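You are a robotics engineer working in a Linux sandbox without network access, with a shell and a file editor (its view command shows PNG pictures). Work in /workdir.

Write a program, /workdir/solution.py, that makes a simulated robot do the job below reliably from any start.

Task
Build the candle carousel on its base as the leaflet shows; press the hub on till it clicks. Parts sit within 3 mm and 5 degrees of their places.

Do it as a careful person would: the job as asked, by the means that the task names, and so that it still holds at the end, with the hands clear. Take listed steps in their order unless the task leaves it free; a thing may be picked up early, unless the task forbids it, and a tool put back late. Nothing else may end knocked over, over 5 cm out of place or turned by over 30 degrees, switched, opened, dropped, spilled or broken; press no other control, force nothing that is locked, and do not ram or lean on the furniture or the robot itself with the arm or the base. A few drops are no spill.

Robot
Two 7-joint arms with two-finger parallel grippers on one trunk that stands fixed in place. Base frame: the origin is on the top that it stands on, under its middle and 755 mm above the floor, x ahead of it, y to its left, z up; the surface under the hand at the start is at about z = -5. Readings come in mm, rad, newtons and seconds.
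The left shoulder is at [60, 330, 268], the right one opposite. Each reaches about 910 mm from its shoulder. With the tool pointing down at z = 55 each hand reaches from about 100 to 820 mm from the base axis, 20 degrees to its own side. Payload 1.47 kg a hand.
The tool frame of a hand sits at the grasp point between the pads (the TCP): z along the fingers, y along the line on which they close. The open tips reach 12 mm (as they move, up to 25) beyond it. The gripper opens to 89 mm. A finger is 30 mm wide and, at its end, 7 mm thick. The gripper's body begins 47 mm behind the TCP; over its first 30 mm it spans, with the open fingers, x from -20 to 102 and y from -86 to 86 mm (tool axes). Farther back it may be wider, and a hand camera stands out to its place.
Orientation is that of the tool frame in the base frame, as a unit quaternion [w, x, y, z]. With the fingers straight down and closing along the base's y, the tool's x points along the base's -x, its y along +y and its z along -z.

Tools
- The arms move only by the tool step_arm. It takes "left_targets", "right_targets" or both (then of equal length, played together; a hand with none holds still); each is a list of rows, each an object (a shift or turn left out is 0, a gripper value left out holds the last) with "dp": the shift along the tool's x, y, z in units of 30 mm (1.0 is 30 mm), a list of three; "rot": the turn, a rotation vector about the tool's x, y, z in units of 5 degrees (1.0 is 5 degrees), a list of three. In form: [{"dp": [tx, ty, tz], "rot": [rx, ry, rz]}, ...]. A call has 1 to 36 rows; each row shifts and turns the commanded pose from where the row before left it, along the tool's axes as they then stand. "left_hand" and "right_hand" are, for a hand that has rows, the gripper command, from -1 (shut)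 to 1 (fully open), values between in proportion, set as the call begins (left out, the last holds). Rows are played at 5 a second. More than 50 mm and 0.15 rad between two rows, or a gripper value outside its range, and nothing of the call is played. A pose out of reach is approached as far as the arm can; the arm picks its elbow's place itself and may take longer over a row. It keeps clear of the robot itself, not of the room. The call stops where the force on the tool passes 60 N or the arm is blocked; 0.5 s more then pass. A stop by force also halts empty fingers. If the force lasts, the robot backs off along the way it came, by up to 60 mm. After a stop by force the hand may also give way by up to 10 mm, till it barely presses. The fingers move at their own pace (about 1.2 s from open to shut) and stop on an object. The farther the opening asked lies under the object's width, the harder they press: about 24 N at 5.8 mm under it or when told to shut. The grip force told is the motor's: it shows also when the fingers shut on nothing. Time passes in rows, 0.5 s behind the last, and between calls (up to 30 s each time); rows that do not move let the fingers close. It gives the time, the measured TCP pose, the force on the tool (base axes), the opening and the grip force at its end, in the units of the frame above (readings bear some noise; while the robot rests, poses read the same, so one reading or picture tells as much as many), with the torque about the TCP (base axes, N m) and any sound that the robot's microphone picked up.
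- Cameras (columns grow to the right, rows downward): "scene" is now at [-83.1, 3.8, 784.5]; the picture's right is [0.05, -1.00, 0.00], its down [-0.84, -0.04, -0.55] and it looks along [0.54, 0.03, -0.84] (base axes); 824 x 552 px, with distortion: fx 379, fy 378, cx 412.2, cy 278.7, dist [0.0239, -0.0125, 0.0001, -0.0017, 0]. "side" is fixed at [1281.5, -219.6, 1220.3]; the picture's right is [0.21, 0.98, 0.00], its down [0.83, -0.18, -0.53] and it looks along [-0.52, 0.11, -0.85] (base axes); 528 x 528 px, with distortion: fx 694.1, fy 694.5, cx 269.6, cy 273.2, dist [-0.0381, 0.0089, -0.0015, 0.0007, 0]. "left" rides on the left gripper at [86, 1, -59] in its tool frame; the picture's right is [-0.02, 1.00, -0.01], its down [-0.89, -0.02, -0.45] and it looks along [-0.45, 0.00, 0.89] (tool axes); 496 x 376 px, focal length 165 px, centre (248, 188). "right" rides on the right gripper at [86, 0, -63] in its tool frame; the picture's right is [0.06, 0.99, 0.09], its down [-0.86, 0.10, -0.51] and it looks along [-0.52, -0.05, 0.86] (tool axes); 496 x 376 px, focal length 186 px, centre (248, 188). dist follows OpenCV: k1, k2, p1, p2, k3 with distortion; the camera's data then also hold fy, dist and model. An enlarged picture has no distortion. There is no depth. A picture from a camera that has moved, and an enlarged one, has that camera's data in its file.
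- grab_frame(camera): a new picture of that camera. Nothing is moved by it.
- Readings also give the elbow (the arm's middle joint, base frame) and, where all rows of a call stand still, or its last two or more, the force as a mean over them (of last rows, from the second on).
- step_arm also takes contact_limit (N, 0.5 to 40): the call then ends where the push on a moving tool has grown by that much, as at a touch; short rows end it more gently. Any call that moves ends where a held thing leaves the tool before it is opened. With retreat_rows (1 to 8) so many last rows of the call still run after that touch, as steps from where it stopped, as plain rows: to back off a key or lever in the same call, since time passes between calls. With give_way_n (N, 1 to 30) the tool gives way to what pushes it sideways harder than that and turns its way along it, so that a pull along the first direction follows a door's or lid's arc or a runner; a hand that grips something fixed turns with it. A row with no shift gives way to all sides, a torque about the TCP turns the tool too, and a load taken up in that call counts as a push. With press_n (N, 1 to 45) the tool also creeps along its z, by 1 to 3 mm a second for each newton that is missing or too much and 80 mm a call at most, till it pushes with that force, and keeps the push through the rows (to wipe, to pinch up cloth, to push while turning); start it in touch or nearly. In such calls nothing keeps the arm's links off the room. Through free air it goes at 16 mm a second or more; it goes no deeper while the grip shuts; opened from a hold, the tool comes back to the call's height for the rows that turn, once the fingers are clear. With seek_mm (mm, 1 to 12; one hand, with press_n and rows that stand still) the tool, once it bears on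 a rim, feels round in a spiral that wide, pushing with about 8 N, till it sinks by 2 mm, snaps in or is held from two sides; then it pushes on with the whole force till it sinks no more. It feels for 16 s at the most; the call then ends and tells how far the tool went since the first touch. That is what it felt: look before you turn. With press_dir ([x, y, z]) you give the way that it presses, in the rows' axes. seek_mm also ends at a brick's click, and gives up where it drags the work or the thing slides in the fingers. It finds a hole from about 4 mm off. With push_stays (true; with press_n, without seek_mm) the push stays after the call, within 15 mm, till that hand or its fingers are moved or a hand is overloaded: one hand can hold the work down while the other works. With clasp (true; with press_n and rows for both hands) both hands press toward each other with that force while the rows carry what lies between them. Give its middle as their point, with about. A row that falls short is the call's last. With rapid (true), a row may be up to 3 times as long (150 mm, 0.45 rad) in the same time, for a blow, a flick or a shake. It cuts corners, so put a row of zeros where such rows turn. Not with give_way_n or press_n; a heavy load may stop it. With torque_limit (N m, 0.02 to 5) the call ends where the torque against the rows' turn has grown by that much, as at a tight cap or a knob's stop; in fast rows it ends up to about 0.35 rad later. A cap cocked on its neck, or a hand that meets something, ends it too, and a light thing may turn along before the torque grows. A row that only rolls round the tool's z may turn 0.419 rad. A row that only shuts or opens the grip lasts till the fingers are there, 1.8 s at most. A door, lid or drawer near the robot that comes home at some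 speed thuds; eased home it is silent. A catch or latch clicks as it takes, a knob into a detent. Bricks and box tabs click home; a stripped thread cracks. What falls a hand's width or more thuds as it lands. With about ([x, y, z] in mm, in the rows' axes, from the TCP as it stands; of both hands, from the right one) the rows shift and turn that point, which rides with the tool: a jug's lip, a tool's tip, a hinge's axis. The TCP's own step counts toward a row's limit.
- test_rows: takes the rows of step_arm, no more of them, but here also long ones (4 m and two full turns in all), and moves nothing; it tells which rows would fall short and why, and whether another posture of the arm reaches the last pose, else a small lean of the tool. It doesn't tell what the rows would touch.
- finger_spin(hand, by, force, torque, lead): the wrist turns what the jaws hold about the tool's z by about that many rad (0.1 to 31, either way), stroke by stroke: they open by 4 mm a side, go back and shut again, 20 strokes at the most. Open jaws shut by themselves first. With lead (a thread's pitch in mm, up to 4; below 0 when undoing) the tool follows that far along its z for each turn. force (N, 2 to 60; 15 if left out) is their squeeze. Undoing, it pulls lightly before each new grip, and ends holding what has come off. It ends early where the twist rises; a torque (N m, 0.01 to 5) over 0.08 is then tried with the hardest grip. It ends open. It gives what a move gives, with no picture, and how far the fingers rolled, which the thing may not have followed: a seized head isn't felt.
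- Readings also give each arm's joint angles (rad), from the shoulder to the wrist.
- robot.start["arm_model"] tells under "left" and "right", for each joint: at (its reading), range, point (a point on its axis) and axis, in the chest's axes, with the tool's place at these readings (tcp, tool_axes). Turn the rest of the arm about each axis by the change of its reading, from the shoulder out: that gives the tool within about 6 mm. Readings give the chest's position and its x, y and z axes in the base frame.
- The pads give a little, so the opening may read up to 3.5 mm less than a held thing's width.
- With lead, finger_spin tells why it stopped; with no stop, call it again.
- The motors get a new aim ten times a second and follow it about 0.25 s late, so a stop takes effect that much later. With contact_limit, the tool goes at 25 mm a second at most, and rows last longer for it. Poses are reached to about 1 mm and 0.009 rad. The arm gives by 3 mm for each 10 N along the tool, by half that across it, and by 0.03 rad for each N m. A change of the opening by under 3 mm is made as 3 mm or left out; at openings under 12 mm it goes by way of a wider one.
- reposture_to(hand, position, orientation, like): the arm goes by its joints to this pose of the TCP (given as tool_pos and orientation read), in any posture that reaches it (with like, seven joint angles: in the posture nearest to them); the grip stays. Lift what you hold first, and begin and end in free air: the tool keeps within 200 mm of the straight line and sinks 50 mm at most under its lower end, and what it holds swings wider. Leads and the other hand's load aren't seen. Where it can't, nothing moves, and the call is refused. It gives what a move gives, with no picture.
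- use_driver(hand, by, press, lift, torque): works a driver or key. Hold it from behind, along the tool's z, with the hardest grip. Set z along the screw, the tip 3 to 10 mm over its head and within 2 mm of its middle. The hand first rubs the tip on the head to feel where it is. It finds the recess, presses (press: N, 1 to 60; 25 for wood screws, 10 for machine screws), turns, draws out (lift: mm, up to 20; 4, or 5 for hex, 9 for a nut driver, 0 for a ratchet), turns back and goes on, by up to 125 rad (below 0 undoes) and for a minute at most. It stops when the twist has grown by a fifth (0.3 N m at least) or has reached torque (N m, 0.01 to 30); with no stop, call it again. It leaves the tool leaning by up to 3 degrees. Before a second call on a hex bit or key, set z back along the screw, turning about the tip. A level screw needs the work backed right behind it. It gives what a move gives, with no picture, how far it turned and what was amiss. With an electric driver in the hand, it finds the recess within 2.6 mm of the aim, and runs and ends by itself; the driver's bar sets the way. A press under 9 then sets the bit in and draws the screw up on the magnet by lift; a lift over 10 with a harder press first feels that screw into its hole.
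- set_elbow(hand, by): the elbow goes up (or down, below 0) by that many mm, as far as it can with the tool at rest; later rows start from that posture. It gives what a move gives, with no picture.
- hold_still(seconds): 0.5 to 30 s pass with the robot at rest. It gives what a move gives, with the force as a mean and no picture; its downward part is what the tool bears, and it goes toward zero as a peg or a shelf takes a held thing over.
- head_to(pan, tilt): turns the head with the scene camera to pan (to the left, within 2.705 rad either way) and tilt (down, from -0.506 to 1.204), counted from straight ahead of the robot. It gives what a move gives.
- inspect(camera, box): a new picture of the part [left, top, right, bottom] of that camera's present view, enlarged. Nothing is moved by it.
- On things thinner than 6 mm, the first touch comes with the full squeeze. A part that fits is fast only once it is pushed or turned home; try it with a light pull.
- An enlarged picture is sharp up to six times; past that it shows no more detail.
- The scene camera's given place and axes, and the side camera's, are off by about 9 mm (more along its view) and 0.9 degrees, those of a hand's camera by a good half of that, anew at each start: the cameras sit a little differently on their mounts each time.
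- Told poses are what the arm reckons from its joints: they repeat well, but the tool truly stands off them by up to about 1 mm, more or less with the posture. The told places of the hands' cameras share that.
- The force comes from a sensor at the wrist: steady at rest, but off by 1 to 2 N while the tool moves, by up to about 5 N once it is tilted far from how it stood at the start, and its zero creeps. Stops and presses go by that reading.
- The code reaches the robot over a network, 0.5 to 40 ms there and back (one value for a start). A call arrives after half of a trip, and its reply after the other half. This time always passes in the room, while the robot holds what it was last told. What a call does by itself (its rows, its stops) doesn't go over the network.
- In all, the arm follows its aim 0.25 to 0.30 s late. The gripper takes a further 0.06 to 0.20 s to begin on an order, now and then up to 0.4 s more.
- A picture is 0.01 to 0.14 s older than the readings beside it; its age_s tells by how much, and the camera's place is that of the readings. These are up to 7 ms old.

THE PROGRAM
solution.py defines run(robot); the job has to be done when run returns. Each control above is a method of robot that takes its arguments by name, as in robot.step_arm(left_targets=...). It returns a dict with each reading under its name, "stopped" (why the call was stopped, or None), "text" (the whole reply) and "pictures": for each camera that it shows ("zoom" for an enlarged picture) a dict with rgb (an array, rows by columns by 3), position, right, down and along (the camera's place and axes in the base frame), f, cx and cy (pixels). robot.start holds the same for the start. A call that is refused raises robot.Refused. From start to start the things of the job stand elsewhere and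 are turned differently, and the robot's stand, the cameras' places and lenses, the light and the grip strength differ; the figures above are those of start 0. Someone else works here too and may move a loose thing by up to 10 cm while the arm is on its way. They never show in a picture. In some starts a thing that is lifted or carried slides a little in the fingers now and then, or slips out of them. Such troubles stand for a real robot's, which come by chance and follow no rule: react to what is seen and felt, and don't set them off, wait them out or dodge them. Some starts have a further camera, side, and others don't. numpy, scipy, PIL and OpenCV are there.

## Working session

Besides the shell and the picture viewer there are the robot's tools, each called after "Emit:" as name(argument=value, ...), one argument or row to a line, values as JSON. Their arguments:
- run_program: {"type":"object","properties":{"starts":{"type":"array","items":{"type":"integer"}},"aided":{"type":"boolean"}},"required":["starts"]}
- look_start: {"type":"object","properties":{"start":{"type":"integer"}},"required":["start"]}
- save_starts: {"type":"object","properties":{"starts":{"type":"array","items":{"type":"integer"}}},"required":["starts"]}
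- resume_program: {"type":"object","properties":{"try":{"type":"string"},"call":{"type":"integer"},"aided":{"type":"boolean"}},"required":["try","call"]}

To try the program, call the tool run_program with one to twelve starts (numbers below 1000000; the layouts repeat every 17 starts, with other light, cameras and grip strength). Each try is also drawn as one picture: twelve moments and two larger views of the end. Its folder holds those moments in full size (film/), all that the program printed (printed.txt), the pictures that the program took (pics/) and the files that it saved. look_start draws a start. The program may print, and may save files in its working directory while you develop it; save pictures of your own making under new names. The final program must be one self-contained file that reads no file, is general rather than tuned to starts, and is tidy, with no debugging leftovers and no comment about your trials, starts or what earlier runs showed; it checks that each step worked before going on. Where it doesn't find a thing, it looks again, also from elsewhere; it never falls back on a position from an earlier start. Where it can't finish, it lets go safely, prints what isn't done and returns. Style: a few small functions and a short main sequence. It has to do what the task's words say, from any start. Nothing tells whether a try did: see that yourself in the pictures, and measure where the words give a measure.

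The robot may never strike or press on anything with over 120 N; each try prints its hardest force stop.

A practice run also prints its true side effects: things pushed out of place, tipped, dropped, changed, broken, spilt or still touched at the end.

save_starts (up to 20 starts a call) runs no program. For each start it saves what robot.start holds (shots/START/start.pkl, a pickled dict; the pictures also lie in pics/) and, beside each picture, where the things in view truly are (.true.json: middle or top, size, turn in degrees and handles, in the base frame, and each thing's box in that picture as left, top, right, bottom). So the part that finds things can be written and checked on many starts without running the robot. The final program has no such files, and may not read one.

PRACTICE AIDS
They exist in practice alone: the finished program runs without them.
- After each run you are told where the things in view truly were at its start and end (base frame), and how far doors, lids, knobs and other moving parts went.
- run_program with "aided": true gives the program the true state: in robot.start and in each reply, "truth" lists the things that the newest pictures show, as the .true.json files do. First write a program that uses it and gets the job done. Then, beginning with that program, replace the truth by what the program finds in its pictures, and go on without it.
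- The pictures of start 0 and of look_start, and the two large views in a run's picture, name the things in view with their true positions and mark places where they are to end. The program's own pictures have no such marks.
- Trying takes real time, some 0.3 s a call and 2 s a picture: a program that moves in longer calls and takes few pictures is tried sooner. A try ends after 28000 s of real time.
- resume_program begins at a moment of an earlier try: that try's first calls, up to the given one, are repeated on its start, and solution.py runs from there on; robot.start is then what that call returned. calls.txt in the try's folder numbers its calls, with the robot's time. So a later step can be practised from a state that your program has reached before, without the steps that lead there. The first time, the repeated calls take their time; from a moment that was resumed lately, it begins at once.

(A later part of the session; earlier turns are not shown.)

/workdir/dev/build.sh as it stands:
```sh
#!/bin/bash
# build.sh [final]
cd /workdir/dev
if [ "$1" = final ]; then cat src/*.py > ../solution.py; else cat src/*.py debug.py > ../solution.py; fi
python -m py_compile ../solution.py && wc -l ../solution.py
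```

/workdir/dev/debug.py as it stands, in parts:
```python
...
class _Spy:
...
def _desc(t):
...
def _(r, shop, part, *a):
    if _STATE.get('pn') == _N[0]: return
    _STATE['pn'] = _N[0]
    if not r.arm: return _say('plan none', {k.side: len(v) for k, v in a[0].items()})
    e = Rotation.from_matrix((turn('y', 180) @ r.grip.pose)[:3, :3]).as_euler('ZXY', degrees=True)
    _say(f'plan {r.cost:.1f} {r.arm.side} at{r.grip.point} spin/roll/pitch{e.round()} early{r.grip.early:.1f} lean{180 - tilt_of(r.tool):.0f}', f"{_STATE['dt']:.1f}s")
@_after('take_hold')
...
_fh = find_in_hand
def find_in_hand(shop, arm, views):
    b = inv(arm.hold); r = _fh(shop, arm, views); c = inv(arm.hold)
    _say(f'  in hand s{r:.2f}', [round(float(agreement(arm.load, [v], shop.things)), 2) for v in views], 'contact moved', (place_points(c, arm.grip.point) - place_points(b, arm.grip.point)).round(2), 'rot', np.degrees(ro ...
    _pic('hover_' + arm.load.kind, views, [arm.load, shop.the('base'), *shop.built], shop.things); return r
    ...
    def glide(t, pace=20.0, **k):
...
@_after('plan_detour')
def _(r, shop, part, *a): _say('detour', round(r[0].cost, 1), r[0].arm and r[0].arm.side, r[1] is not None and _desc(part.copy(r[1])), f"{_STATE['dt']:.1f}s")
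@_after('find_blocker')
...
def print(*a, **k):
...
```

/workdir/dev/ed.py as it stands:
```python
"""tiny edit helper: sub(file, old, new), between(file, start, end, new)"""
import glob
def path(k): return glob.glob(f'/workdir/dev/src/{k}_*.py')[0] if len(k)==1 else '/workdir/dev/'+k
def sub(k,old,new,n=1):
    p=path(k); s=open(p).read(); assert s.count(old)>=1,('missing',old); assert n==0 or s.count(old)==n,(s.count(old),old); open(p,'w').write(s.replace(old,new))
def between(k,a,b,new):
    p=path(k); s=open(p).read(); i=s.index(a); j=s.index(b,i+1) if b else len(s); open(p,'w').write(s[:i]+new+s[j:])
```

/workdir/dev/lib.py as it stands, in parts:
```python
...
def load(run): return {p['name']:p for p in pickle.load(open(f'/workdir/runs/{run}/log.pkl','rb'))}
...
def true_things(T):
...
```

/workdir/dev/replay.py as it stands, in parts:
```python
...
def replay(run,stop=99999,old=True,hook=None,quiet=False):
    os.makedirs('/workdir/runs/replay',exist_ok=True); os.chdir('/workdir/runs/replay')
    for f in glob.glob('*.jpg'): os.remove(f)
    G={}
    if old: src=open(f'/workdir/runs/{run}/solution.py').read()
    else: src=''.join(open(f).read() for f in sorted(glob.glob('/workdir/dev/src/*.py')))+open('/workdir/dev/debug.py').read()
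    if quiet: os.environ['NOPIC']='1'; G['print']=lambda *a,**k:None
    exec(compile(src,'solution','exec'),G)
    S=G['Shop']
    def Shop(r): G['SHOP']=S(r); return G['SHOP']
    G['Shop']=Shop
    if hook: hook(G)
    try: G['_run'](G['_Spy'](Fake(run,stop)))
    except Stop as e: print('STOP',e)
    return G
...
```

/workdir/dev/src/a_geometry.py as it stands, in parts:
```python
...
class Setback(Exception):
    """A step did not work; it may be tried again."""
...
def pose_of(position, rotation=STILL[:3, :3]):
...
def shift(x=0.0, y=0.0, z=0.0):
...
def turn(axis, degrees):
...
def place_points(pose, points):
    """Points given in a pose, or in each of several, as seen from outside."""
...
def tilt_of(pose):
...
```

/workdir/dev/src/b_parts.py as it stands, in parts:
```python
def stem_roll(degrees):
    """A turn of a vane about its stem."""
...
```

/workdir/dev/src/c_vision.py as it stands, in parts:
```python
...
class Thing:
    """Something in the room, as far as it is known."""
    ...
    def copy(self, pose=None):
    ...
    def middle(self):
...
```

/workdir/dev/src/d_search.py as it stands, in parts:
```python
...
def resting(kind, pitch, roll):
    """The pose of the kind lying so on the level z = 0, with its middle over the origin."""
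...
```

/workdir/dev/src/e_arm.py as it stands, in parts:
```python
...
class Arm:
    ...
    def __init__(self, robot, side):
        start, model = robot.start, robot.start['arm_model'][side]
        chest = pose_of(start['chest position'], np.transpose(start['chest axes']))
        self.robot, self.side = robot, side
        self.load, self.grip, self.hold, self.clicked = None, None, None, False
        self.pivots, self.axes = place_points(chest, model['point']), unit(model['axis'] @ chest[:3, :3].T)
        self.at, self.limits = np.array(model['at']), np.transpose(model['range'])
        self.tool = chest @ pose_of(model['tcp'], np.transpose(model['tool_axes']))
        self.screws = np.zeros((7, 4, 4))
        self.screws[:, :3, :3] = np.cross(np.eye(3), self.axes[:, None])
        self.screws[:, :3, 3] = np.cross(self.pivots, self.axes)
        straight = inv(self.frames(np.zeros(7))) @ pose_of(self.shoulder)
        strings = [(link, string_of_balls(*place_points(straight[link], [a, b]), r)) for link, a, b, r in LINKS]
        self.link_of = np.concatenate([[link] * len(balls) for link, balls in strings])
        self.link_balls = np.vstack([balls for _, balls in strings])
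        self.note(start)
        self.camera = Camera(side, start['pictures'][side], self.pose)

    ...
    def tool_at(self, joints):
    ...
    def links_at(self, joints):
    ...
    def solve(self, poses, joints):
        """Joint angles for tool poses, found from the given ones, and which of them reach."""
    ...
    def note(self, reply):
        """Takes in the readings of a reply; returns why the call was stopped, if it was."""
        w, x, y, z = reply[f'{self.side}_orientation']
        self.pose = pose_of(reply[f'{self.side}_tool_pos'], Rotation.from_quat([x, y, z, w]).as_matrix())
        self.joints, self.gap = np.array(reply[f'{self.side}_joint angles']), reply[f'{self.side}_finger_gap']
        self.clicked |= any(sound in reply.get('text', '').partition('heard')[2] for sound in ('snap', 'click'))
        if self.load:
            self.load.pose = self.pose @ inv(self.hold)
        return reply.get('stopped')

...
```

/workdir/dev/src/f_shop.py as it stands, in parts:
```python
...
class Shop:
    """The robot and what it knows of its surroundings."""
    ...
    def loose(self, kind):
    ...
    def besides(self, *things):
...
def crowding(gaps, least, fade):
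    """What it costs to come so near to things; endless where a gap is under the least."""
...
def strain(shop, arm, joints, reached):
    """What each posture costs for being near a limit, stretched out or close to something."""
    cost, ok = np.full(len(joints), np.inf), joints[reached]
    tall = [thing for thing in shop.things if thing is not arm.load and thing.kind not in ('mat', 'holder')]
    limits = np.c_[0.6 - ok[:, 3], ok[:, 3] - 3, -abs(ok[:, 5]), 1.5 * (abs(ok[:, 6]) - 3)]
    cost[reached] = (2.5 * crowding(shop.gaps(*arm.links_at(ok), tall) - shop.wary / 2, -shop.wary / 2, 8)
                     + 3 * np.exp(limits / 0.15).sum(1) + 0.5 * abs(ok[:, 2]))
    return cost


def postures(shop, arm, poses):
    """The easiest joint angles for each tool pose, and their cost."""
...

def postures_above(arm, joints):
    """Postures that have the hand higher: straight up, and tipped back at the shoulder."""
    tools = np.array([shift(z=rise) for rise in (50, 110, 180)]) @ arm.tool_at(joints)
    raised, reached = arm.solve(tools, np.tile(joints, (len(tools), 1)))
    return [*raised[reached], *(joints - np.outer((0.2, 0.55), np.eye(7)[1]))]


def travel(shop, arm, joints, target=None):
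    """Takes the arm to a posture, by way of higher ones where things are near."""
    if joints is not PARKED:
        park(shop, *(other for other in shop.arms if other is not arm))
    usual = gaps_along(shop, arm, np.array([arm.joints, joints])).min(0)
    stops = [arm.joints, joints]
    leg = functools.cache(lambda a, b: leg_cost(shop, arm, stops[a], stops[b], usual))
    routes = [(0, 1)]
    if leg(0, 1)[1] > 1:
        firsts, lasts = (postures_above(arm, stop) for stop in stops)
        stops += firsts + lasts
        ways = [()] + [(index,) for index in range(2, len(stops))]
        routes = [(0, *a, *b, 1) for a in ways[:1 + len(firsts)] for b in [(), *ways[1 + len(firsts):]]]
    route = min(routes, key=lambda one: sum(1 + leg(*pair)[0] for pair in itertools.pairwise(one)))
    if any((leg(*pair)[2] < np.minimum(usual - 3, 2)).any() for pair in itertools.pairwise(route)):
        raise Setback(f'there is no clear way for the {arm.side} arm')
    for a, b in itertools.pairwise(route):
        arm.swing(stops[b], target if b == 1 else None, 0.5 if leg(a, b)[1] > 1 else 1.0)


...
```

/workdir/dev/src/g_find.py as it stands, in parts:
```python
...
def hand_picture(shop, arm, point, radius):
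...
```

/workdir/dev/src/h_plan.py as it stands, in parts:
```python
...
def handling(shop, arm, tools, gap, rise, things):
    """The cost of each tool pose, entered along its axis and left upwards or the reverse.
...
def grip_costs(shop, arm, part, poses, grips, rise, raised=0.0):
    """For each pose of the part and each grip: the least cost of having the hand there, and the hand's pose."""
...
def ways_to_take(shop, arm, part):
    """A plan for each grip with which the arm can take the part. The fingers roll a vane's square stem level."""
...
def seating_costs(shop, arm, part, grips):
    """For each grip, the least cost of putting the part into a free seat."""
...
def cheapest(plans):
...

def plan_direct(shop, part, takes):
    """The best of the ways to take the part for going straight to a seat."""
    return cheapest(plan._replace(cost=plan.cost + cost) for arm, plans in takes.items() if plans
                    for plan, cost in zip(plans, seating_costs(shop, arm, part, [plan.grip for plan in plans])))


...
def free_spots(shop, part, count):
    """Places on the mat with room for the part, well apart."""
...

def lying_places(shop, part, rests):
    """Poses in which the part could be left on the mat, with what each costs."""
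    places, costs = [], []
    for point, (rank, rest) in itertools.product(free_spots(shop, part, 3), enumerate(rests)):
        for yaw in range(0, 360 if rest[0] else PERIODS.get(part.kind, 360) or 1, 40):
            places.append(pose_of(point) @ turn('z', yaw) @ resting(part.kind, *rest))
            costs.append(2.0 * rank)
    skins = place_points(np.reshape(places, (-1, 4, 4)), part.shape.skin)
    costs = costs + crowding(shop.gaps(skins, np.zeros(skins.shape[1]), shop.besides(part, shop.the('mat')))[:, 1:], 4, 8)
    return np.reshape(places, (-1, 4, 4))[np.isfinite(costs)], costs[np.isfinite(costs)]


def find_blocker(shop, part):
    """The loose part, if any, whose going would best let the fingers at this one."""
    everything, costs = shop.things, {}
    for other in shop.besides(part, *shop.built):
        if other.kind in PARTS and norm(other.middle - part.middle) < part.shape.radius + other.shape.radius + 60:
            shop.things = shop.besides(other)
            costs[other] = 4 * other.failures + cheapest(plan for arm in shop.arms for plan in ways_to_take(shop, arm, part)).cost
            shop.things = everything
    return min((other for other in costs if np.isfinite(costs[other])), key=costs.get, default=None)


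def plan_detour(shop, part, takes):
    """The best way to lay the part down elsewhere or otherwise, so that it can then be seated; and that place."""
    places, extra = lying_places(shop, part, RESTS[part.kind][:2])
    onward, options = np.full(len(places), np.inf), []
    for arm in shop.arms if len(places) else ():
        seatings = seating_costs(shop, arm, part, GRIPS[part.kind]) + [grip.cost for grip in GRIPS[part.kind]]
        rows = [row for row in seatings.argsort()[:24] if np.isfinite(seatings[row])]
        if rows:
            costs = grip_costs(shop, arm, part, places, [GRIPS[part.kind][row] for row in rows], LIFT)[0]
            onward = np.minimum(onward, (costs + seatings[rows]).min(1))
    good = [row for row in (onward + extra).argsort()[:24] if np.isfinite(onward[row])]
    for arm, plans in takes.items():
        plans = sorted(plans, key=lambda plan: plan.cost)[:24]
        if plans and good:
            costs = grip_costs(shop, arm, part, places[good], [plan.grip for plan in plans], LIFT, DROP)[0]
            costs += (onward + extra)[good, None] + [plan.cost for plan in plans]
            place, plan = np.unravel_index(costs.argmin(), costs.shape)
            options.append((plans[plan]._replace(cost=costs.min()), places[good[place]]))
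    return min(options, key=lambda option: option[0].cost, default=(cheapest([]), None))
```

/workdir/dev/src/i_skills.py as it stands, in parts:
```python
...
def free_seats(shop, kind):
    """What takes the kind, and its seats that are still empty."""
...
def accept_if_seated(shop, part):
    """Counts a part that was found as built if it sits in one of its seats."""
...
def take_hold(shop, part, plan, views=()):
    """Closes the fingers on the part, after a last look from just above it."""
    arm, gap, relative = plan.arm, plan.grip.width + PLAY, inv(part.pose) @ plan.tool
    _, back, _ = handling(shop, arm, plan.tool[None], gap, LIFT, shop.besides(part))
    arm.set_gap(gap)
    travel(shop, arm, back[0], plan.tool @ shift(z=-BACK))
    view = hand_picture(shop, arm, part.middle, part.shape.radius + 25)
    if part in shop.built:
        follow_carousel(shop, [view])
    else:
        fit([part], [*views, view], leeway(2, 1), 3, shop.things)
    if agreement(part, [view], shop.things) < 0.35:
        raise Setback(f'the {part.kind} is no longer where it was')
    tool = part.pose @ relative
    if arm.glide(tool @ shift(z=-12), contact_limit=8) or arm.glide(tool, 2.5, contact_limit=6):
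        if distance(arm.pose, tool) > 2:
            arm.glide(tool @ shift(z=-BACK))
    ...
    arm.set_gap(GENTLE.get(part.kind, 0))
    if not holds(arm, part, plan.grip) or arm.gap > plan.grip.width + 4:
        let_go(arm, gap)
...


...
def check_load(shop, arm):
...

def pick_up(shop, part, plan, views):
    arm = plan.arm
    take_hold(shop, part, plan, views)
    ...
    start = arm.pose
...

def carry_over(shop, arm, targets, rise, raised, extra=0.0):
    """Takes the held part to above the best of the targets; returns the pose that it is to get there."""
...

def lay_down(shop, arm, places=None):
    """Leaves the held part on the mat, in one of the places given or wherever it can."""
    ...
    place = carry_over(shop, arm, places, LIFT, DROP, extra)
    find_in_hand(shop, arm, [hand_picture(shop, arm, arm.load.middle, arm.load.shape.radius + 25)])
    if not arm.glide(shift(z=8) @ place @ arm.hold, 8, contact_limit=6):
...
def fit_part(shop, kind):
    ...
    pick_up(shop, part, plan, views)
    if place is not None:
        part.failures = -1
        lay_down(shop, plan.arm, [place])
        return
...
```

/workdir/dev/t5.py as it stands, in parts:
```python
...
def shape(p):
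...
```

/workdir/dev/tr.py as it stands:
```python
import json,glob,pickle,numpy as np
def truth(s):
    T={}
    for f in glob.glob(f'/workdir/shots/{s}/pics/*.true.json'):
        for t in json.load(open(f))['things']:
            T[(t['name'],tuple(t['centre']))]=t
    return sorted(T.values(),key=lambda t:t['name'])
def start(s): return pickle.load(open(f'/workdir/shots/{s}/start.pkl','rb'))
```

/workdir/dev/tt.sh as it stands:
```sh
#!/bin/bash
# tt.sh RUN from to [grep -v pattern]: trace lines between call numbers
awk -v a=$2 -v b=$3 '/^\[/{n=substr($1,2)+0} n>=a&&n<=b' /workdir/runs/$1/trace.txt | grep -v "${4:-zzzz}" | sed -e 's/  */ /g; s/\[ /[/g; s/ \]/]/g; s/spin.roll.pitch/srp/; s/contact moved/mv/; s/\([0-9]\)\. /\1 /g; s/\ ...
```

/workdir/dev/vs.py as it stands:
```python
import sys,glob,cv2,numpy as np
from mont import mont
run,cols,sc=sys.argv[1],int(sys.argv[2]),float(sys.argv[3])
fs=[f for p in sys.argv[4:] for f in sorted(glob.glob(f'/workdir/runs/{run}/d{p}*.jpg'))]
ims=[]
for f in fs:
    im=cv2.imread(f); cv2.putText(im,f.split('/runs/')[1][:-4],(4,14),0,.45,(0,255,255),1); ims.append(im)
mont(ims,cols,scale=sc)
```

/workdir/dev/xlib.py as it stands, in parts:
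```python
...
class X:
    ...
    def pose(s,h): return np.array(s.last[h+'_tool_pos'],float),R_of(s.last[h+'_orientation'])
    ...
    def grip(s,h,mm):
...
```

```bash
cd /workdir/dev && python - <<'E'
from ed import *
between('h',"def lying_places","def find_blocker",'''def lying_places(shop, part):
    """Poses in which the part could be left on the mat, with what each costs."""
    rests, places, costs = RESTS[part.kind][:1 if part.kind == 'vane' else 2], [], []
    for point, (rank, rest) in itertools.product(free_spots(shop, part, 3), enumerate(rests)):
        for yaw in range(0, 360 if rest[0] else PERIODS.get(part.kind, 360) or 1, 40):
            places.append(pose_of(point) @ turn('z', yaw) @ resting(part.kind, *rest))
            costs.append(2.0 * rank)
    if not places:
        raise Setback(f'there is no room to put the {part.kind} down')
    places = np.array(places)
    skins = place_points(places, part.shape.skin)
    gaps = shop.gaps(skins, np.zeros(skins.shape[1]), shop.besides(part, shop.the('mat')))
    return places, costs + crowding(gaps[:, 1:], 4, 8)


def releases(kind, places, costs):
    """The poses to let go in for these places, with their costs. A vane rolls the rest of the way by itself."""
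    ways = [STILL]
    if kind == 'vane':
        ways += [inv(resting(kind, *RESTS[kind][0])) @ shift(z=height) @ resting(kind, pitch, roll)
                 for pitch, roll, height in ((4, 0, 0), (3, -50, 3), (0, 22, 14), (-10, -118, 14))]
    return np.vstack([places @ way for way in ways]), np.concatenate([costs + 2 * rank for rank in range(len(ways))])


''')
between('h',"def plan_detour",None,'''def plan_detour(shop, part, takes):
    """The best way to lay the part down elsewhere or otherwise, so that it can then be seated; and the places."""
    places, costs = lying_places(shop, part)
    onward, options, grips = np.full(len(places), np.inf), [], GRIPS[part.kind]
    for arm in shop.arms:
        seatings = seating_costs(shop, arm, part, grips) + [grip.cost for grip in grips]
        if rows := least(seatings, 24):
            onward = np.minimum(onward, (grip_costs(shop, arm, part, places, [grips[row] for row in rows], LIFT)[0]
                                         + seatings[rows]).min(1))
    rows = least(costs + onward, 24)
    places, costs = releases(part.kind, places[rows], (costs + onward)[rows])
    for arm, plans in takes.items():
        plans = sorted(plans, key=lambda plan: plan.cost)[:24]
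        if plans and rows:
            layings = grip_costs(shop, arm, part, places, [plan.grip for plan in plans], LIFT, DROP)[0] + costs[:, None]
            options += [plan._replace(cost=plan.cost + cost) for plan, cost in zip(plans, layings.min(0))]
    return cheapest(options), (places, costs)
''')
sub('h',"def plan_direct",'''def least(costs, count):
    """Where so many of the lowest finite costs are."""
    return [row for row in costs.argsort()[:count] if np.isfinite(costs[row])]


def plan_direct''')
between('i',"def lay_down","    find_in_hand(shop, arm, [hand_picture(shop, arm, arm.load.middle",'''def lay_down(shop, arm, choice=None):
    """Leaves the held part on the mat, in the best of the places given with their costs or wherever it can."""
    places, costs = choice or releases(arm.load.kind, *lying_places(shop, arm.load))
    place = carry_over(shop, arm, places, LIFT, DROP, costs)
''')
sub('i',"        lay_down(shop, plan.arm, [place])","        lay_down(shop, plan.arm, place)")
sub('i',"    if place is not None:","    if place:")
sub('i',"arm.gap > plan.grip.width + 4:","arm.gap > plan.grip.width + 5.5:")
between('i',"def pick_up","def find_in_hand","")
sub('i',"def carry_over",'''def look_at_load(shop, arm):
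    check_load(shop, arm)
    find_in_hand(shop, arm, [hand_picture(shop, arm, arm.load.middle, arm.load.shape.radius + 25)])


def pick_up(shop, part, plan, views):
    arm = plan.arm
    take_hold(shop, part, plan, views)
    arm.load, arm.grip, arm.hold = part, plan.grip, inv(part.pose @ stem_roll(plan.roll)) @ arm.pose
    arm.hold = arm.hold @ shift(y=(inv(arm.hold) @ np.r_[plan.grip.point, 1])[1])
    start = arm.pose
    if not arm.glide(shift(z=18) @ start, 4, contact_limit=15):
        arm.glide(shift(z=LIFT) @ start, 14)
    look_at_load(shop, arm)


def carry_over''')
sub('i',"    place = carry_over(shop, arm, places, LIFT, DROP, costs)\n    find_in_hand(shop, arm, [hand_picture(shop, arm, arm.load.middle, arm.load.shape.radius + 25)])","    place = carry_over(shop, arm, places, LIFT, DROP, costs)\n    look_at_load(shop, arm)")
sub('debug.py',"r[1] is not None and _desc(part.copy(r[1])), ","len(r[1][0]), ")
sub('debug.py',"early{r.grip.early:.1f} lean","early{r.grip.early:.1f} roll{r.roll} lean")
E
cat > t7.py <<'E'
from lib import *
class R: 
    Refused=Exception
B=pickle.load(open('big.pkl','rb'))
def make(s):
    r=R(); r.start=tr.start(s); shop=Shop(r); shop.wary=0
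    T=true_things(tr.truth(s)); shop.floor=T[0].pose[2,3]
    shop.things=T+[Thing('easel',shift(z=shop.floor-12-B[s][2][1][2,3])@B[s][2][1]),Thing('mat',shift(z=shop.floor-B[s][1][1][2,3])@B[s][1][1])]
    for t in T:
        if t.t['tilt']>4:
            rest={'vane':(11,-30) if t.t['tilt']<40 else (0,-58),'tealight':(35,0)}.get(t.kind,(96,0))
            if t.kind=='vane' and t.t['tilt']<25: rest=(0,-t.t['tilt'])
            t.pose=pose_of(t.t['centre'])@turn('z',t.t['yaw'])@turn('y',rest[0])@turn('x',rest[1])@shift(*-t.mid)
    return shop
if __name__=='__main__':
  for s in map(int,sys.argv[1:]):
    shop=make(s); print(s,end=': ')
    for kind,n in PARTS.items():
        for part in shop.loose(kind):
            t0=time.time(); takes={arm: ways_to_take(shop, arm, part) for arm in shop.arms}; parent,seats=free_seats(shop,kind); p=plan_direct(shop,part,takes)
            print(f"{kind[:2]}{p.cost:.0f}{p.arm.side[0] if p.arm else ''}",end='')
            if p.cost>20:
                d,pl=plan_detour(shop,part,takes); print(f'(det{d.cost:.0f} r{d.roll} {time.time()-t0:.0f}s @{part.middle.round()})',end='')
            print(end=' ',flush=True)
            part.pose=parent.pose@seats[0]; assert accept_if_seated(shop,part)
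    print()
E
python t7.py 0 1 2 3 4 5 6 7 & python t7.py 8 9 10 11 12 13 14 16 > /tmp/b.txt; wait; cat /tmp/b.txt
```

```text
0: tu4r sn4r fi5r te5r te5r po4r po4r be4r hu5l va4r va5r va9r va6r va5r va5r 
1: tu4l sn4r fi5r te5r te5l po4r po4r be5r hu5l va4r va5r va5r va4r va5r va6r 
2: tu4l sn4l fi5r te5l te6r po4r po4r be4l hu4l va5r va4r va10r va5r va5r va5r 
3: tu4r sn12r fi5r te5r te6r po4l po4r be4r hu5r va5r va6r va5r va8r va5r va5r 
4: tu4r sn9l fi5r te6r te6r po4r po4r be4l hu4l va9r va5r va5r va7r va5r va6r 
5: tu4l sn4r fi5r te5l te5l po4r po4r be4l hu4l va4r va6r va5r va4r va5r va5r 
6: tu4l sn5r fi5r te5r te6r po4r po4r be4l hu4l vainf(det17 r-10 2s @[ 702. -166.    7.]) va6r va7r va6r va5r va5r 
7: tu4l sn4r fi11r te5l te5l po4r po4r be4l hu4l va5r va6r va5r va4r va5r va6r 
8: tu4r sn4l fi6r te5l te5l po4l po4r be4r hu4r va5r va5r va7r va5r va5r va7r 
9: tu5r sn4r fi5l te5l te5r po4l po4r be4r hu4r va5r va5r va5r va7r va5r va5r 
10: tu4r sn9l fi5l te5r te5r po4r po4r be4l hu4l va7r va4r va11r va5r va5r va5r 
11: tu4r sn4r fi5r te5r te6r po4r po4r be4r hu5r va8r va5r va5r va5r va5r va6r Traceback (most recent call last):
  File "/workdir/dev/t7.py", line 17, in <module>
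    shop=make(s); print(s,end=': ')
  File "/workdir/dev/t7.py", line 8, in make
    shop.things=T+[Thing('easel',shift(z=shop.floor-12-B[s][2][1][2,3])@B[s][2][1]),Thing('mat',shift(z=shop.floor-B[s][1][1][2,3])@B[s][1][1])]
                                                       ~^^^
KeyError: 12
```

```bash
cd /workdir/dev && ./tt.sh 020_start9 622 640 | head -8; cat > t10.py <<'E'
from t7 import *
import lib
shop=make(9)
for kind in list(PARTS)[:-1]:
    for part in shop.loose(kind):
        parent,seats=free_seats(shop,kind); part.pose=parent.pose@seats[0]; accept_if_seated(shop,part)
arm=shop.arms[0]; shop.arms[1].joints=PARKED
def swing(j,t=None,s=1): print('  leg',j,s); arm.joints=j; arm.pose=arm.tool_at(j)
arm.swing=swing; arm.gap=12
part=min(shop.loose('vane'),key=lambda t:norm(t.middle-(746,-183,25)))
takes={a: ways_to_take(shop, a, part) for a in shop.arms}; p=plan_direct(shop,part,takes)
c,back,above=handling(shop,arm,p.tool[None],21,LIFT,shop.besides(part)); j=postures(shop,arm,p.tool[None])[0]
print(p.cost,180-tilt_of(p.tool),j,[t.kind for t in shop.things].index('easel'))
print(shop.gaps(*arm.links_at(np.vstack([j,back,above,[(0.2,0.99,0.04,1.04,0.02,1.12,-2.21)]])),[shop.the('easel')])[:,2])
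for q in above[0],np.array((0.2,0.99,0.04,1.04,0.02,1.12,-2.21)):
    arm.joints=q; arm.load=part; arm.hold=p.grip.pose if q is not None else None; arm.grip=p.grip; arm.pose=arm.tool_at(q)
    parent,seats=free_seats(shop,'vane')
    try: carry_over(shop,arm,[parent.pose@s for s in seats],26,1.5)
    except Setback as e: print(e)
E
python t10.py
```

```text
[622] held vane [746.5 -182.8 24.5] ypr[-41.3 3.3 1.3] s0.88 gap 12.1 off [0.6 -0.1 2.7] q [0.2 0.99 0.04 1.04 0.02 1.12 -2.21]
[623] ! step_arm stopped in row 2 (right hand): the arm was blocked (upper arm on something outside); the commanded pose is now the measured one
Setback: there is no clear way for the right arm.
Setback: there is no clear way for the right arm.
Setback: there is no clear way for the right arm.
Setback: there is no clear way for the right arm.
Setback: there is no clear way for the right arm.
Setback: there is no clear way for the right arm.
6.745077107599796 3.000000002186624 [[ 0.23  1.01  0.    1.01  0.05  1.15 -2.22]] 16
[14.97 18.6  19.36 16.37]
  leg [ 0.82 -0.05  0.    2.09 -0.    1.1   2.1 ] 1.0
  leg [ 0.2   0.94  0.04  0.99  0.02  1.22 -2.21] 1.0
  leg [ 0.82 -0.05  0.    2.09 -0.    1.1   2.1 ] 1.0
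```

```bash
cd /workdir/dev && python - <<'E'
from ed import *
between('f',"def postures_above","def travel",'''def postures_near(arm, joints):
    """Postures to go by: with the hand straight up, tipped back at the shoulder, and swung to either side."""
    tools = np.array([shift(z=rise) for rise in (50, 110, 180)]) @ arm.tool_at(joints)
    raised, reached = arm.solve(tools, np.tile(joints, (len(tools), 1)))
    return [*raised[reached], *(joints + np.pad([(0, -0.2), (0, -0.55), (0.25, -0.2), (-0.25, -0.2)], ((0, 0), (0, 5))))]


''')
sub('f',"postures_above(arm, stop)","postures_near(arm, stop)")
sub('f',"    cost[reached] = (2.5 * crowding(shop.gaps(*arm.links_at(ok), tall) - shop.wary / 2, -shop.wary / 2, 8)","    margin = shop.wary / 2 + 5 * min(arm.bumps, 3)\n    cost[reached] = (2.5 * crowding(shop.gaps(*arm.links_at(ok), tall) - margin, -margin, 8)")
sub('e',"self.load, self.grip, self.hold, self.clicked = None, None, None, False","self.load, self.grip, self.hold, self.clicked, self.bumps = None, None, None, False, 0")
sub('e',"        if self.load:\n            self.load.pose","        self.bumps += 'blocked' in (reply.get('stopped') or '')\n        if self.load:\n            self.load.pose")
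sub('t10.py',"arm=shop.arms[0];","shop.the('easel').pose=shift(6,-14)@shop.the('easel').pose\narm=shop.arms[0];")
E
python t10.py; ./build.sh
```

```text
7.356583071381542 12.00000000053916 [[ 0.7   0.96 -0.6   1.32  0.39  0.88 -2.31]] 16
[27.62 38.2  34.44 12.67]
  leg [ 0.74 -0.06  0.    1.92 -0.02  1.54 -0.08] 1.0
  leg [ 0.74 -0.04  0.    2.04 -0.02  1.4  -0.07] 1.0
  leg [ 0.49 -0.24  0.    2.04 -0.02  1.4  -0.07] 1.0
  leg [ 0.74 -0.04  0.    2.04 -0.02  1.4  -0.07] 1.0
1920 ../solution.py
```

Emit:
run_program(
  starts=[4,6,7,8,10,11],
)

```text
start 4: the program ran to its end; ended at 1168 s after 782 calls; force stops 0; side effects: none; picture: runs/022_start4/film.png
truly, at the start (base frame, mm): carousel base middle [515.0, -101.0, 35.0], turned 88.0 degrees; carousel turntable middle [351.0, 272.0, 79.0], turned -148.0 degrees; carousel fir middle [436.0, 49.0, 48.0], turned 8.0 degrees; carousel snowman middle [528.0, 96.0, 23.0], turned 121.0 degrees; tealight middle [675.0, -32.0, 18.0], turned 133.0 degrees; carousel post middle [395.0, 61.0, 77.0], turned 58.0 degrees; tealight middle [439.0, 214.0, 22.0], turned 3.0 degrees; carousel post middle [382.0, 129.0, 77.0], turned 100.0 degrees; carousel beam middle [600.0, 154.0, 24.0], turned 100.0 degrees; carousel vane middle [705.0, -208.0, 13.0], turned 100.0 degrees; carousel vane middle [569.0, -281.0, 28.0], turned -80.0 degrees; carousel vane middle [480.0, -297.0, 28.0], turned -80.0 degrees; carousel vane middle [705.0, -420.0, 16.0], turned 153.0 degrees; carousel vane middle [595.0, -424.0, 28.0], turned -80.0 degrees; carousel vane middle [506.0, -440.0, 28.0], turned -80.0 degrees; vane hub middle [512.0, 331.0, 36.0], turned 123.0 degrees
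truly, at the end (base frame, mm): carousel base middle [515.0, -101.0, 35.0], turned 88.0 degrees; carousel turntable middle [515.0, -101.0, 111.0], turned -91.0 degrees; carousel fir middle [516.0, -67.0, 81.0], turned 109.0 degrees; carousel snowman middle [514.0, -135.0, 76.0], turned -77.0 degrees; tealight middle [589.0, -104.0, 39.0], turned 104.0 degrees; carousel post middle [517.0, -31.0, 91.0], turned 85.0 degrees; tealight middle [441.0, -99.0, 39.0], turned 125.0 degrees; carousel post middle [513.0, -171.0, 91.0], turned 99.0 degrees; carousel beam middle [515.0, -101.0, 147.0], turned 88.0 degrees; carousel vane middle [578.0, -66.0, 181.0], turned 28.0 degrees; carousel vane middle [452.0, -135.0, 181.0], turned -152.0 degrees; carousel vane middle [576.0, -139.0, 181.0], turned -32.0 degrees; carousel vane middle [513.0, -173.0, 181.0], turned -92.0 degrees; carousel vane middle [454.0, -63.0, 181.0], turned 148.0 degrees; carousel vane middle [517.0, -29.0, 181.0], turned 88.0 degrees; vane hub middle [515.0, -101.0, 188.0], turned -32.0 degrees
Setback: the carousel is not where it was.
Setback: no grip suits the tealight as it lies.
Setback: the carousel is not where it was.
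Setback: stopped (left hand): the held thing left the tool; the commanded pose is now the measured one.
Setback: the hub has slipped out of the fingers.
The carousel is built.
[782] END setbacks 5 real 1474s cpu 236s sim 1168.2

start 6: the program ran to its end; ended at 1022 s after 662 calls; force stops 0; side effects: none; picture: runs/022_start6/film.png
truly, at the start (base frame, mm): carousel base middle [531.0, -133.0, 32.0], turned -106.0 degrees; carousel turntable middle [524.0, 272.0, 76.0], turned 127.0 degrees; carousel fir middle [490.0, 49.0, 44.0], turned -62.0 degrees; carousel snowman middle [583.0, 113.0, 39.0], turned -175.0 degrees; tealight middle [586.0, 59.0, 18.0], turned -167.0 degrees; carousel post middle [449.0, 61.0, 73.0], turned 86.0 degrees; tealight middle [607.0, 154.0, 18.0], turned -140.0 degrees; carousel post middle [454.0, 131.0, 73.0], turned -36.0 degrees; carousel beam middle [662.0, 94.0, 21.0], turned -102.0 degrees; carousel vane middle [702.0, -166.0, 7.0], turned -118.0 degrees; carousel vane middle [530.0, -313.0, 25.0], turned -94.0 degrees; carousel vane middle [242.0, -314.0, 4.0], turned -34.0 degrees; carousel vane middle [630.0, -375.0, 13.0], turned -178.0 degrees; carousel vane middle [519.0, -457.0, 25.0], turned -94.0 degrees; carousel vane middle [430.0, -451.0, 25.0], turned -94.0 degrees; vane hub middle [670.0, 258.0, 33.0], turned 52.0 degrees
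truly, at the end (base frame, mm): carousel base middle [530.0, -133.0, 32.0], turned -106.0 degrees; carousel turntable middle [530.0, -133.0, 108.0], turned -104.0 degrees; carousel fir middle [539.0, -101.0, 77.0], turned 30.0 degrees; carousel snowman middle [522.0, -166.0, 72.0], turned -178.0 degrees; tealight middle [459.0, -114.0, 36.0], turned 24.0 degrees; carousel post middle [549.0, -66.0, 88.0], turned -86.0 degrees; tealight middle [601.0, -153.0, 36.0], turned -49.0 degrees; carousel post middle [512.0, -201.0, 88.0], turned 81.0 degrees; carousel beam middle [531.0, -134.0, 144.0], turned 75.0 degrees; carousel vane middle [502.0, -179.0, 143.0], turned -43.0 degrees; carousel vane middle [480.0, -82.0, 177.0], turned 135.0 degrees; carousel vane middle [242.0, -314.0, 4.0], turned -34.0 degrees; carousel vane middle [549.0, -64.0, 178.0], turned 75.0 degrees; carousel vane middle [581.0, -184.0, 178.0], turned -45.0 degrees; carousel vane middle [461.0, -152.0, 178.0], turned -165.0 degrees; vane hub middle [530.0, -133.0, 185.0], turned 135.0 degrees
Setback: the vane does not seem to sit right.
Stopped: no loose vane is to be seen. Not built in: vane, vane.
[662] END setbacks 1 real 1232s cpu 204s sim 1022.2

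start 7: the program ran to its end; ended at 917 s after 584 calls; force stops 0; side effects: none; picture: runs/022_start7/film.png
truly, at the start (base frame, mm): carousel base middle [537.0, -116.0, 32.0], turned 87.0 degrees; carousel turntable middle [450.0, 278.0, 76.0], turned 103.0 degrees; carousel fir middle [466.0, 2.0, 20.0], turned 176.0 degrees; carousel snowman middle [467.0, 144.0, 44.0], turned 108.0 degrees; tealight middle [549.0, 129.0, 18.0], turned -68.0 degrees; carousel post middle [395.0, 76.0, 73.0], turned 88.0 degrees; tealight middle [545.0, 207.0, 18.0], turned -171.0 degrees; carousel post middle [398.0, 146.0, 73.0], turned 0.0 degrees; carousel beam middle [623.0, 145.0, 21.0], turned -99.0 degrees; carousel vane middle [582.0, -298.0, 25.0], turned -92.0 degrees; carousel vane middle [492.0, -294.0, 25.0], turned -92.0 degrees; carousel vane middle [402.0, -291.0, 25.0], turned -92.0 degrees; carousel vane middle [577.0, -443.0, 25.0], turned -92.0 degrees; carousel vane middle [487.0, -439.0, 25.0], turned -92.0 degrees; carousel vane middle [397.0, -436.0, 25.0], turned -92.0 degrees; vane hub middle [637.0, 312.0, 33.0], turned 144.0 degrees
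truly, at the end (base frame, mm): carousel base middle [537.0, -116.0, 32.0], turned 87.0 degrees; carousel turntable middle [538.0, -116.0, 108.0], turned 87.0 degrees; carousel fir middle [536.0, -150.0, 77.0], turned 11.0 degrees; carousel snowman middle [540.0, -83.0, 72.0], turned -137.0 degrees; tealight middle [464.0, -112.0, 36.0], turned 64.0 degrees; carousel post middle [541.0, -46.0, 88.0], turned -75.0 degrees; tealight middle [611.0, -121.0, 36.0], turned -79.0 degrees; carousel post middle [534.0, -186.0, 88.0], turned 118.0 degrees; carousel beam middle [538.0, -116.0, 144.0], turned 87.0 degrees; carousel vane middle [542.0, -44.0, 178.0], turned 86.0 degrees; carousel vane middle [533.0, -188.0, 178.0], turned -94.0 degrees; carousel vane middle [478.0, -76.0, 178.0], turned 146.0 degrees; carousel vane middle [473.0, -148.0, 177.0], turned -154.0 degrees; carousel vane middle [598.0, -156.0, 178.0], turned -34.0 degrees; carousel vane middle [602.0, -84.0, 177.0], turned 26.0 degrees; vane hub middle [538.0, -116.0, 185.0], turned 26.0 degrees
The carousel is built.
[584] END setbacks 0 real 1115s cpu 163s sim 917.0

start 8: the program ran to its end; ended at 1361 s after 1011 calls; force stops 0; side effects: none; picture: runs/022_start8/film.png
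truly, at the start (base frame, mm): carousel base middle [463.0, -225.0, 27.0], turned 64.0 degrees; carousel turntable middle [479.0, 188.0, 71.0], turned -44.0 degrees; carousel fir middle [475.0, -86.0, 39.0], turned -25.0 degrees; carousel snowman middle [471.0, 2.0, 39.0], turned -178.0 degrees; tealight middle [535.0, -96.0, 14.0], turned -50.0 degrees; carousel post middle [385.0, -48.0, 68.0], turned -45.0 degrees; tealight middle [568.0, 20.0, 14.0], turned 135.0 degrees; carousel post middle [403.0, 20.0, 68.0], turned 75.0 degrees; carousel beam middle [610.0, -51.0, 16.0], turned 75.0 degrees; carousel vane middle [556.0, -423.0, 5.0], turned 82.0 degrees; carousel vane middle [397.0, -431.0, 20.0], turned -105.0 degrees; carousel vane middle [310.0, -408.0, 20.0], turned -105.0 degrees; carousel vane middle [446.0, -594.0, 20.0], turned -105.0 degrees; carousel vane middle [359.0, -571.0, 20.0], turned -105.0 degrees; carousel vane middle [272.0, -548.0, 20.0], turned -105.0 degrees; vane hub middle [591.0, 115.0, 28.0], turned -153.0 degrees
truly, at the end (base frame, mm): carousel base middle [464.0, -226.0, 27.0], turned 64.0 degrees; carousel turntable middle [463.0, -225.0, 103.0], turned 121.0 degrees; carousel fir middle [472.0, -98.0, 23.0], turned -11.0 degrees; carousel snowman middle [483.0, 86.0, 34.0], turned 111.0 degrees; tealight middle [535.0, -96.0, 14.0], turned -50.0 degrees; carousel post middle [385.0, -48.0, 68.0], turned -45.0 degrees; tealight middle [568.0, 20.0, 14.0], turned 135.0 degrees; carousel post middle [403.0, 19.0, 68.0], turned 75.0 degrees; carousel beam middle [610.0, -51.0, 16.0], turned 75.0 degrees; carousel vane middle [558.0, -423.0, 4.0], turned 79.0 degrees; carousel vane middle [397.0, -431.0, 20.0], turned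 -105.0 degrees; carousel vane middle [310.0, -408.0, 20.0], turned -105.0 degrees; carousel vane middle [446.0, -595.0, 20.0], turned -105.0 degrees; carousel vane middle [359.0, -571.0, 20.0], turned -105.0 degrees; carousel vane middle [272.0, -548.0, 20.0], turned -105.0 degrees; vane hub middle [591.0, 114.0, 28.0], turned -153.0 degrees
Setback: the snowman does not go in.
Setback: the snowman does not go in.
Setback: the snowman does not go in.
Setback: the snowman does not go in.
Setback: the snowman does not go in.
Setback: the snowman does not go in.
Setback: the snowman does not go in.
Setback: the snowman does not go in.
Stopped: too many setbacks. Not built in: snowman, fir, tealight, tealight, post, post, beam, hub, vane, vane, vane, vane, vane, vane.
[1011] END setbacks 8 real 2095s cpu 137s sim 1360.6

start 10: the program ran to its end; ended at 641 s after 408 calls; force stops 0; side effects: car vane1 is still touched; picture: runs/022_start10/film.png
truly, at the start (base frame, mm): carousel base middle [485.0, -84.0, 35.0], turned 29.0 degrees; carousel turntable middle [307.0, 222.0, 79.0], turned -40.0 degrees; carousel fir middle [655.0, -86.0, 47.0], turned -66.0 degrees; carousel snowman middle [478.0, 62.0, 23.0], turned -137.0 degrees; tealight middle [518.0, 107.0, 22.0], turned 122.0 degrees; carousel post middle [375.0, 28.0, 76.0], turned 91.0 degrees; tealight middle [434.0, 202.0, 22.0], turned 177.0 degrees; carousel post middle [357.0, 95.0, 76.0], turned 105.0 degrees; carousel beam middle [572.0, 120.0, 24.0], turned -105.0 degrees; carousel vane middle [676.0, -195.0, 16.0], turned 127.0 degrees; carousel vane middle [575.0, -299.0, 28.0], turned -75.0 degrees; carousel vane middle [376.0, -396.0, 8.0], turned 31.0 degrees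; carousel vane middle [699.0, -416.0, 28.0], turned -75.0 degrees; carousel vane middle [612.0, -439.0, 28.0], turned -75.0 degrees; carousel vane middle [525.0, -462.0, 28.0], turned -75.0 degrees; vane hub middle [528.0, 336.0, 36.0], turned -174.0 degrees
truly, at the end (base frame, mm): carousel base middle [485.0, -83.0, 35.0], turned 29.0 degrees; carousel turntable middle [485.0, -84.0, 111.0], turned -149.0 degrees; carousel fir middle [515.0, -66.0, 80.0], turned 47.0 degrees; carousel snowman middle [456.0, -101.0, 75.0], turned -16.0 degrees; tealight middle [521.0, -148.0, 39.0], turned 78.0 degrees; carousel post middle [424.0, -118.0, 91.0], turned -113.0 degrees; tealight middle [449.0, -19.0, 39.0], turned -157.0 degrees; carousel post middle [547.0, -50.0, 91.0], turned -101.0 degrees; carousel beam middle [486.0, -84.0, 147.0], turned -151.0 degrees; carousel vane middle [677.0, -195.0, 16.0], turned 129.0 degrees; carousel vane middle [452.0, 330.0, 865.0], turned -179.0 degrees; carousel vane middle [376.0, -396.0, 8.0], turned 31.0 degrees; carousel vane middle [699.0, -416.0, 28.0], turned -75.0 degrees; carousel vane middle [612.0, -439.0, 28.0], turned -75.0 degrees; carousel vane middle [525.0, -462.0, 28.0], turned -75.0 degrees; vane hub middle [485.0, -84.0, 188.0], turned 31.0 degrees
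Setback: the vane cannot be put there as it is held.
Setback: the vane cannot be put there as it is held.
Setback: the vane cannot be put there as it is held.
Setback: the vane cannot be put there as it is held.
Setback: the vane cannot be put there as it is held.
Setback: the vane cannot be put there as it is held.
Setback: the vane cannot be put there as it is held.
Stopped: too many setbacks. Not built in: vane, vane, vane, vane, vane, vane.
Setback: the vane cannot be put there as it is held.
Setback: the vane cannot be put there as it is held.
[408] END setbacks 9 real 848s cpu 136s sim 640.5

start 11: the program ran to its end; ended at 977 s after 621 calls; force stops 0; side effects: none; picture: runs/022_start11/film.png
truly, at the start (base frame, mm): carousel base middle [437.0, -79.0, 32.0], turned 111.0 degrees; carousel turntable middle [193.0, 221.0, 76.0], turned -147.0 degrees; carousel fir middle [329.0, 35.0, 44.0], turned -140.0 degrees; carousel snowman middle [305.0, 131.0, 44.0], turned 119.0 degrees; tealight middle [383.0, 150.0, 19.0], turned 172.0 degrees; carousel post middle [277.0, 36.0, 73.0], turned 119.0 degrees; tealight middle [341.0, 207.0, 19.0], turned -165.0 degrees; carousel post middle [243.0, 97.0, 73.0], turned 115.0 degrees; carousel beam middle [439.0, 182.0, 21.0], turned 97.0 degrees; carousel vane middle [666.0, -149.0, 10.0], turned -114.0 degrees; carousel vane middle [550.0, -233.0, 25.0], turned -61.0 degrees; carousel vane middle [471.0, -276.0, 25.0], turned -61.0 degrees; carousel vane middle [699.0, -317.0, 25.0], turned -61.0 degrees; carousel vane middle [620.0, -360.0, 25.0], turned -61.0 degrees; carousel vane middle [541.0, -403.0, 25.0], turned -61.0 degrees; vane hub middle [334.0, 340.0, 33.0], turned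 -168.0 degrees
truly, at the end (base frame, mm): carousel base middle [438.0, -79.0, 32.0], turned 111.0 degrees; carousel turntable middle [438.0, -79.0, 108.0], turned -68.0 degrees; carousel fir middle [425.0, -48.0, 77.0], turned -1.0 degrees; carousel snowman middle [451.0, -111.0, 72.0], turned 93.0 degrees; tealight middle [507.0, -54.0, 36.0], turned -142.0 degrees; carousel post middle [413.0, -14.0, 88.0], turned 173.0 degrees; tealight middle [369.0, -105.0, 36.0], turned 57.0 degrees; carousel post middle [463.0, -145.0, 88.0], turned 17.0 degrees; carousel beam middle [438.0, -79.0, 144.0], turned 111.0 degrees; carousel vane middle [666.0, -149.0, 10.0], turned -114.0 degrees; carousel vane middle [550.0, -233.0, 25.0], turned -61.0 degrees; carousel vane middle [411.0, -12.0, 178.0], turned 112.0 degrees; carousel vane middle [345.0, 257.0, 18.0], turned -35.0 degrees; carousel vane middle [445.0, 122.0, 17.0], turned -66.0 degrees; carousel vane middle [541.0, -403.0, 25.0], turned -61.0 degrees; vane hub middle [438.0, -79.0, 185.0], turned -128.0 degrees
Setback: the fingers met something on the way to the vane.
Stopped: too many setbacks. Not built in: vane, vane, vane, vane, vane.
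[621] END setbacks 1 real 1211s cpu 182s sim 977.2
```

```bash
cd /workdir/dev && ./tt.sh 022_start8 0 215 | cut -c1-170 | head -40; python vs.py 022_start8 2 0.75 '01[0-9][0-9]_confirm' '01[0-5][0-9]_hover_snow'
```

```text
[10] head [0 0 0] [0 0 0] tiles 4 stock vane0.81 hub0.78 turn0.77 vane0.75 vane0.73 vane0.73 post0.67 vane0.63 teal0.61 teal0.59 snow0.56 beam0.54 vane0.47 post0.46
[32] calibrated right [0.26 -0.23 3.75] [-0.28 0.26 -0.16] base [463.7 -225.4 30.7] ypr[64.1 -0 0] s0.71
[54] calibrated left [-1.63 4.75 2.31] [-0.15 -0.04 -0.06] base [464.2 -225 31] ypr[64.3 -0 0] s0.71
[57] head [18.92 14.77 -4.19] [1.26 1.08 -0.82] tiles 4 stock vane0.81 hub0.79 vane0.78 vane0.77 turn0.76 vane0.76 post0.72 vane0.71 post0.62 teal0.61 beam0.59 teal0.57 s
[64] study turntable [472.7 189.7 70.1] ypr[27.2 -0.5 -0.5] s0.76 -> turntable [479.7 188 71] ypr[-110.4 0.2 -0.3] s0.70 1.8s
[64] plan 4.2 left at[0 0 81] srp[-30 0 15] early0.0 roll0 lean15 0.2s
[72] held turntable [479.6 188 71.2] ypr[-110.3 0.3 -0.2] s0.70 gap 18.0 off [0.4 0.5 0.6] q [0.45 0.2 -0.02 2.16 -0.27 0.94 2.35]
[76] in hand s0.71 [0.67] mv [0.79 -0.16 -0.22] rot [-0.1 -0.5 -0.1] lean 15 q [0.45 0.11 -0.01 2.1 -0.25 1.1 2.31]
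[82] in hand s0.67 [0.55, 0.74] mv [-0.7 0.22 0.71] rot [0.2 0.2 -0.5] lean 15 q [0.87 0.63 0.03 1.42 0.17 0.88 -0.7]
[85] down 4 stop [0.1 -0.34 -1.2] F [0 0.2 0.9]
[91] carousel moved [0.08 0.37 -0.13] 0.03 rotor -0.3->6.9
[91] confirm turntable True [0.7, 0.76]
[97] study snowman [472.9 0.5 38.2] ypr[-180 0.6 0] s0.53 -> snowman [470.9 1.9 39.6] ypr[-25.3 0.2 0] s0.56 2.3s
[97] plan 4.2 left at[0 0 42] srp[-0 0 -15] early0.0 roll0 lean15 1.0s
[104] held snowman [470.9 2 39.5] ypr[-25.1 0.6 -0.1] s0.56 gap 20.9 off [0.6 0.2 -0.7] q [0.58 0.55 0.03 1.74 0.17 1.07 0.59]
[108] in hand s0.53 [0.56] mv [-0.38 -0.1 0.51] rot [-0.2 1.3 0.2] lean 16 q [0.57 0.47 0.03 1.69 0.16 1.21 0.61]
[112] carousel moved [0.11 0.37 -0.44] 0.03 rotor 8.0->1.6
[112] in hand s0.40 [0.4, 0.45] mv [1.07 0.06 -0.65] rot [-0.1 -1 -0.1] lean 16 q [0.83 0.67 -0 1.45 0.32 0.91 1.9]
[115] down 4 stop [0.27 -0.02 10.13] F [0 0.4 0.8]
[116] down 8 stop [0.27 -0.22 10.03] F [0.5 0.2 1]
[121] carousel moved [-0.15 -0.33 0.42] -0.05 rotor 1.6->-5.7
[121] in hand s0.37 [0.4, 0.36] mv [0.03 -0.29 -0.27] rot [0.6 0.3 -0.8] lean 15 q [0.81 0.71 0.01 1.38 0.29 0.98 1.82]
[124] down 4 stop [0.59 -0.22 9.99] F [-0.2 -0.1 0.9]
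[125] down 8 stop [0.89 -0.52 9.99] F [-0.3 0 0.8]
[129] down 4 stop [1.29 0.08 9.59] F [0.2 0.5 0.9]
[130] down 8 stop [1.49 -0.12 9.59] F [0 0.2 0.9]
[134] down 4 stop [0.99 1.48 9.69] F [0.4 0.1 0.9]
[135] down 8 stop [0.99 1.38 9.69] F [0.1 0 1.1]
[139] down 4 stop [-0.21 0.78 9.59] F [0.6 0.2 0.5]
[140] down 8 stop [0.09 0.68 9.49] F [0.6 0 0.8]
[144] down 4 stop [-1.21 0.38 9.89] F [0.6 0.5 1.4]
[145] down 8 stop [-0.71 -0.42 9.69] F [0 -0.3 1]
[149] down 4 stop [0.49 -0.32 9.69] F [0.1 -0.3 1.1]
[150] down 8 stop [0.19 -0.32 9.69] F [0.1 0 0.7]
[154] down 4 stop [1.29 -1.12 9.69] F [0.2 -0.2 0.9]
[155] down 8 stop [1.29 -1.22 9.79] F [0 -0.1 1.3]
[160] in hand s0.37 [0.38, 0.38] mv [0.24 -0.27 -0.53] rot [0.6 0.4 -0.8] lean 16 q [0.78 0.75 0.04 1.3 0.27 1.03 1.69]
[163] down 4 stop [0.24 -0.05 10.33] F [-0.2 0 1]
[164] down 8 stop [0.24 -0.35 10.23] F [0 0 0.7]
[168] down 4 stop [2.24 -0.25 10.13] F [0.6 -0.3 0.8]
```

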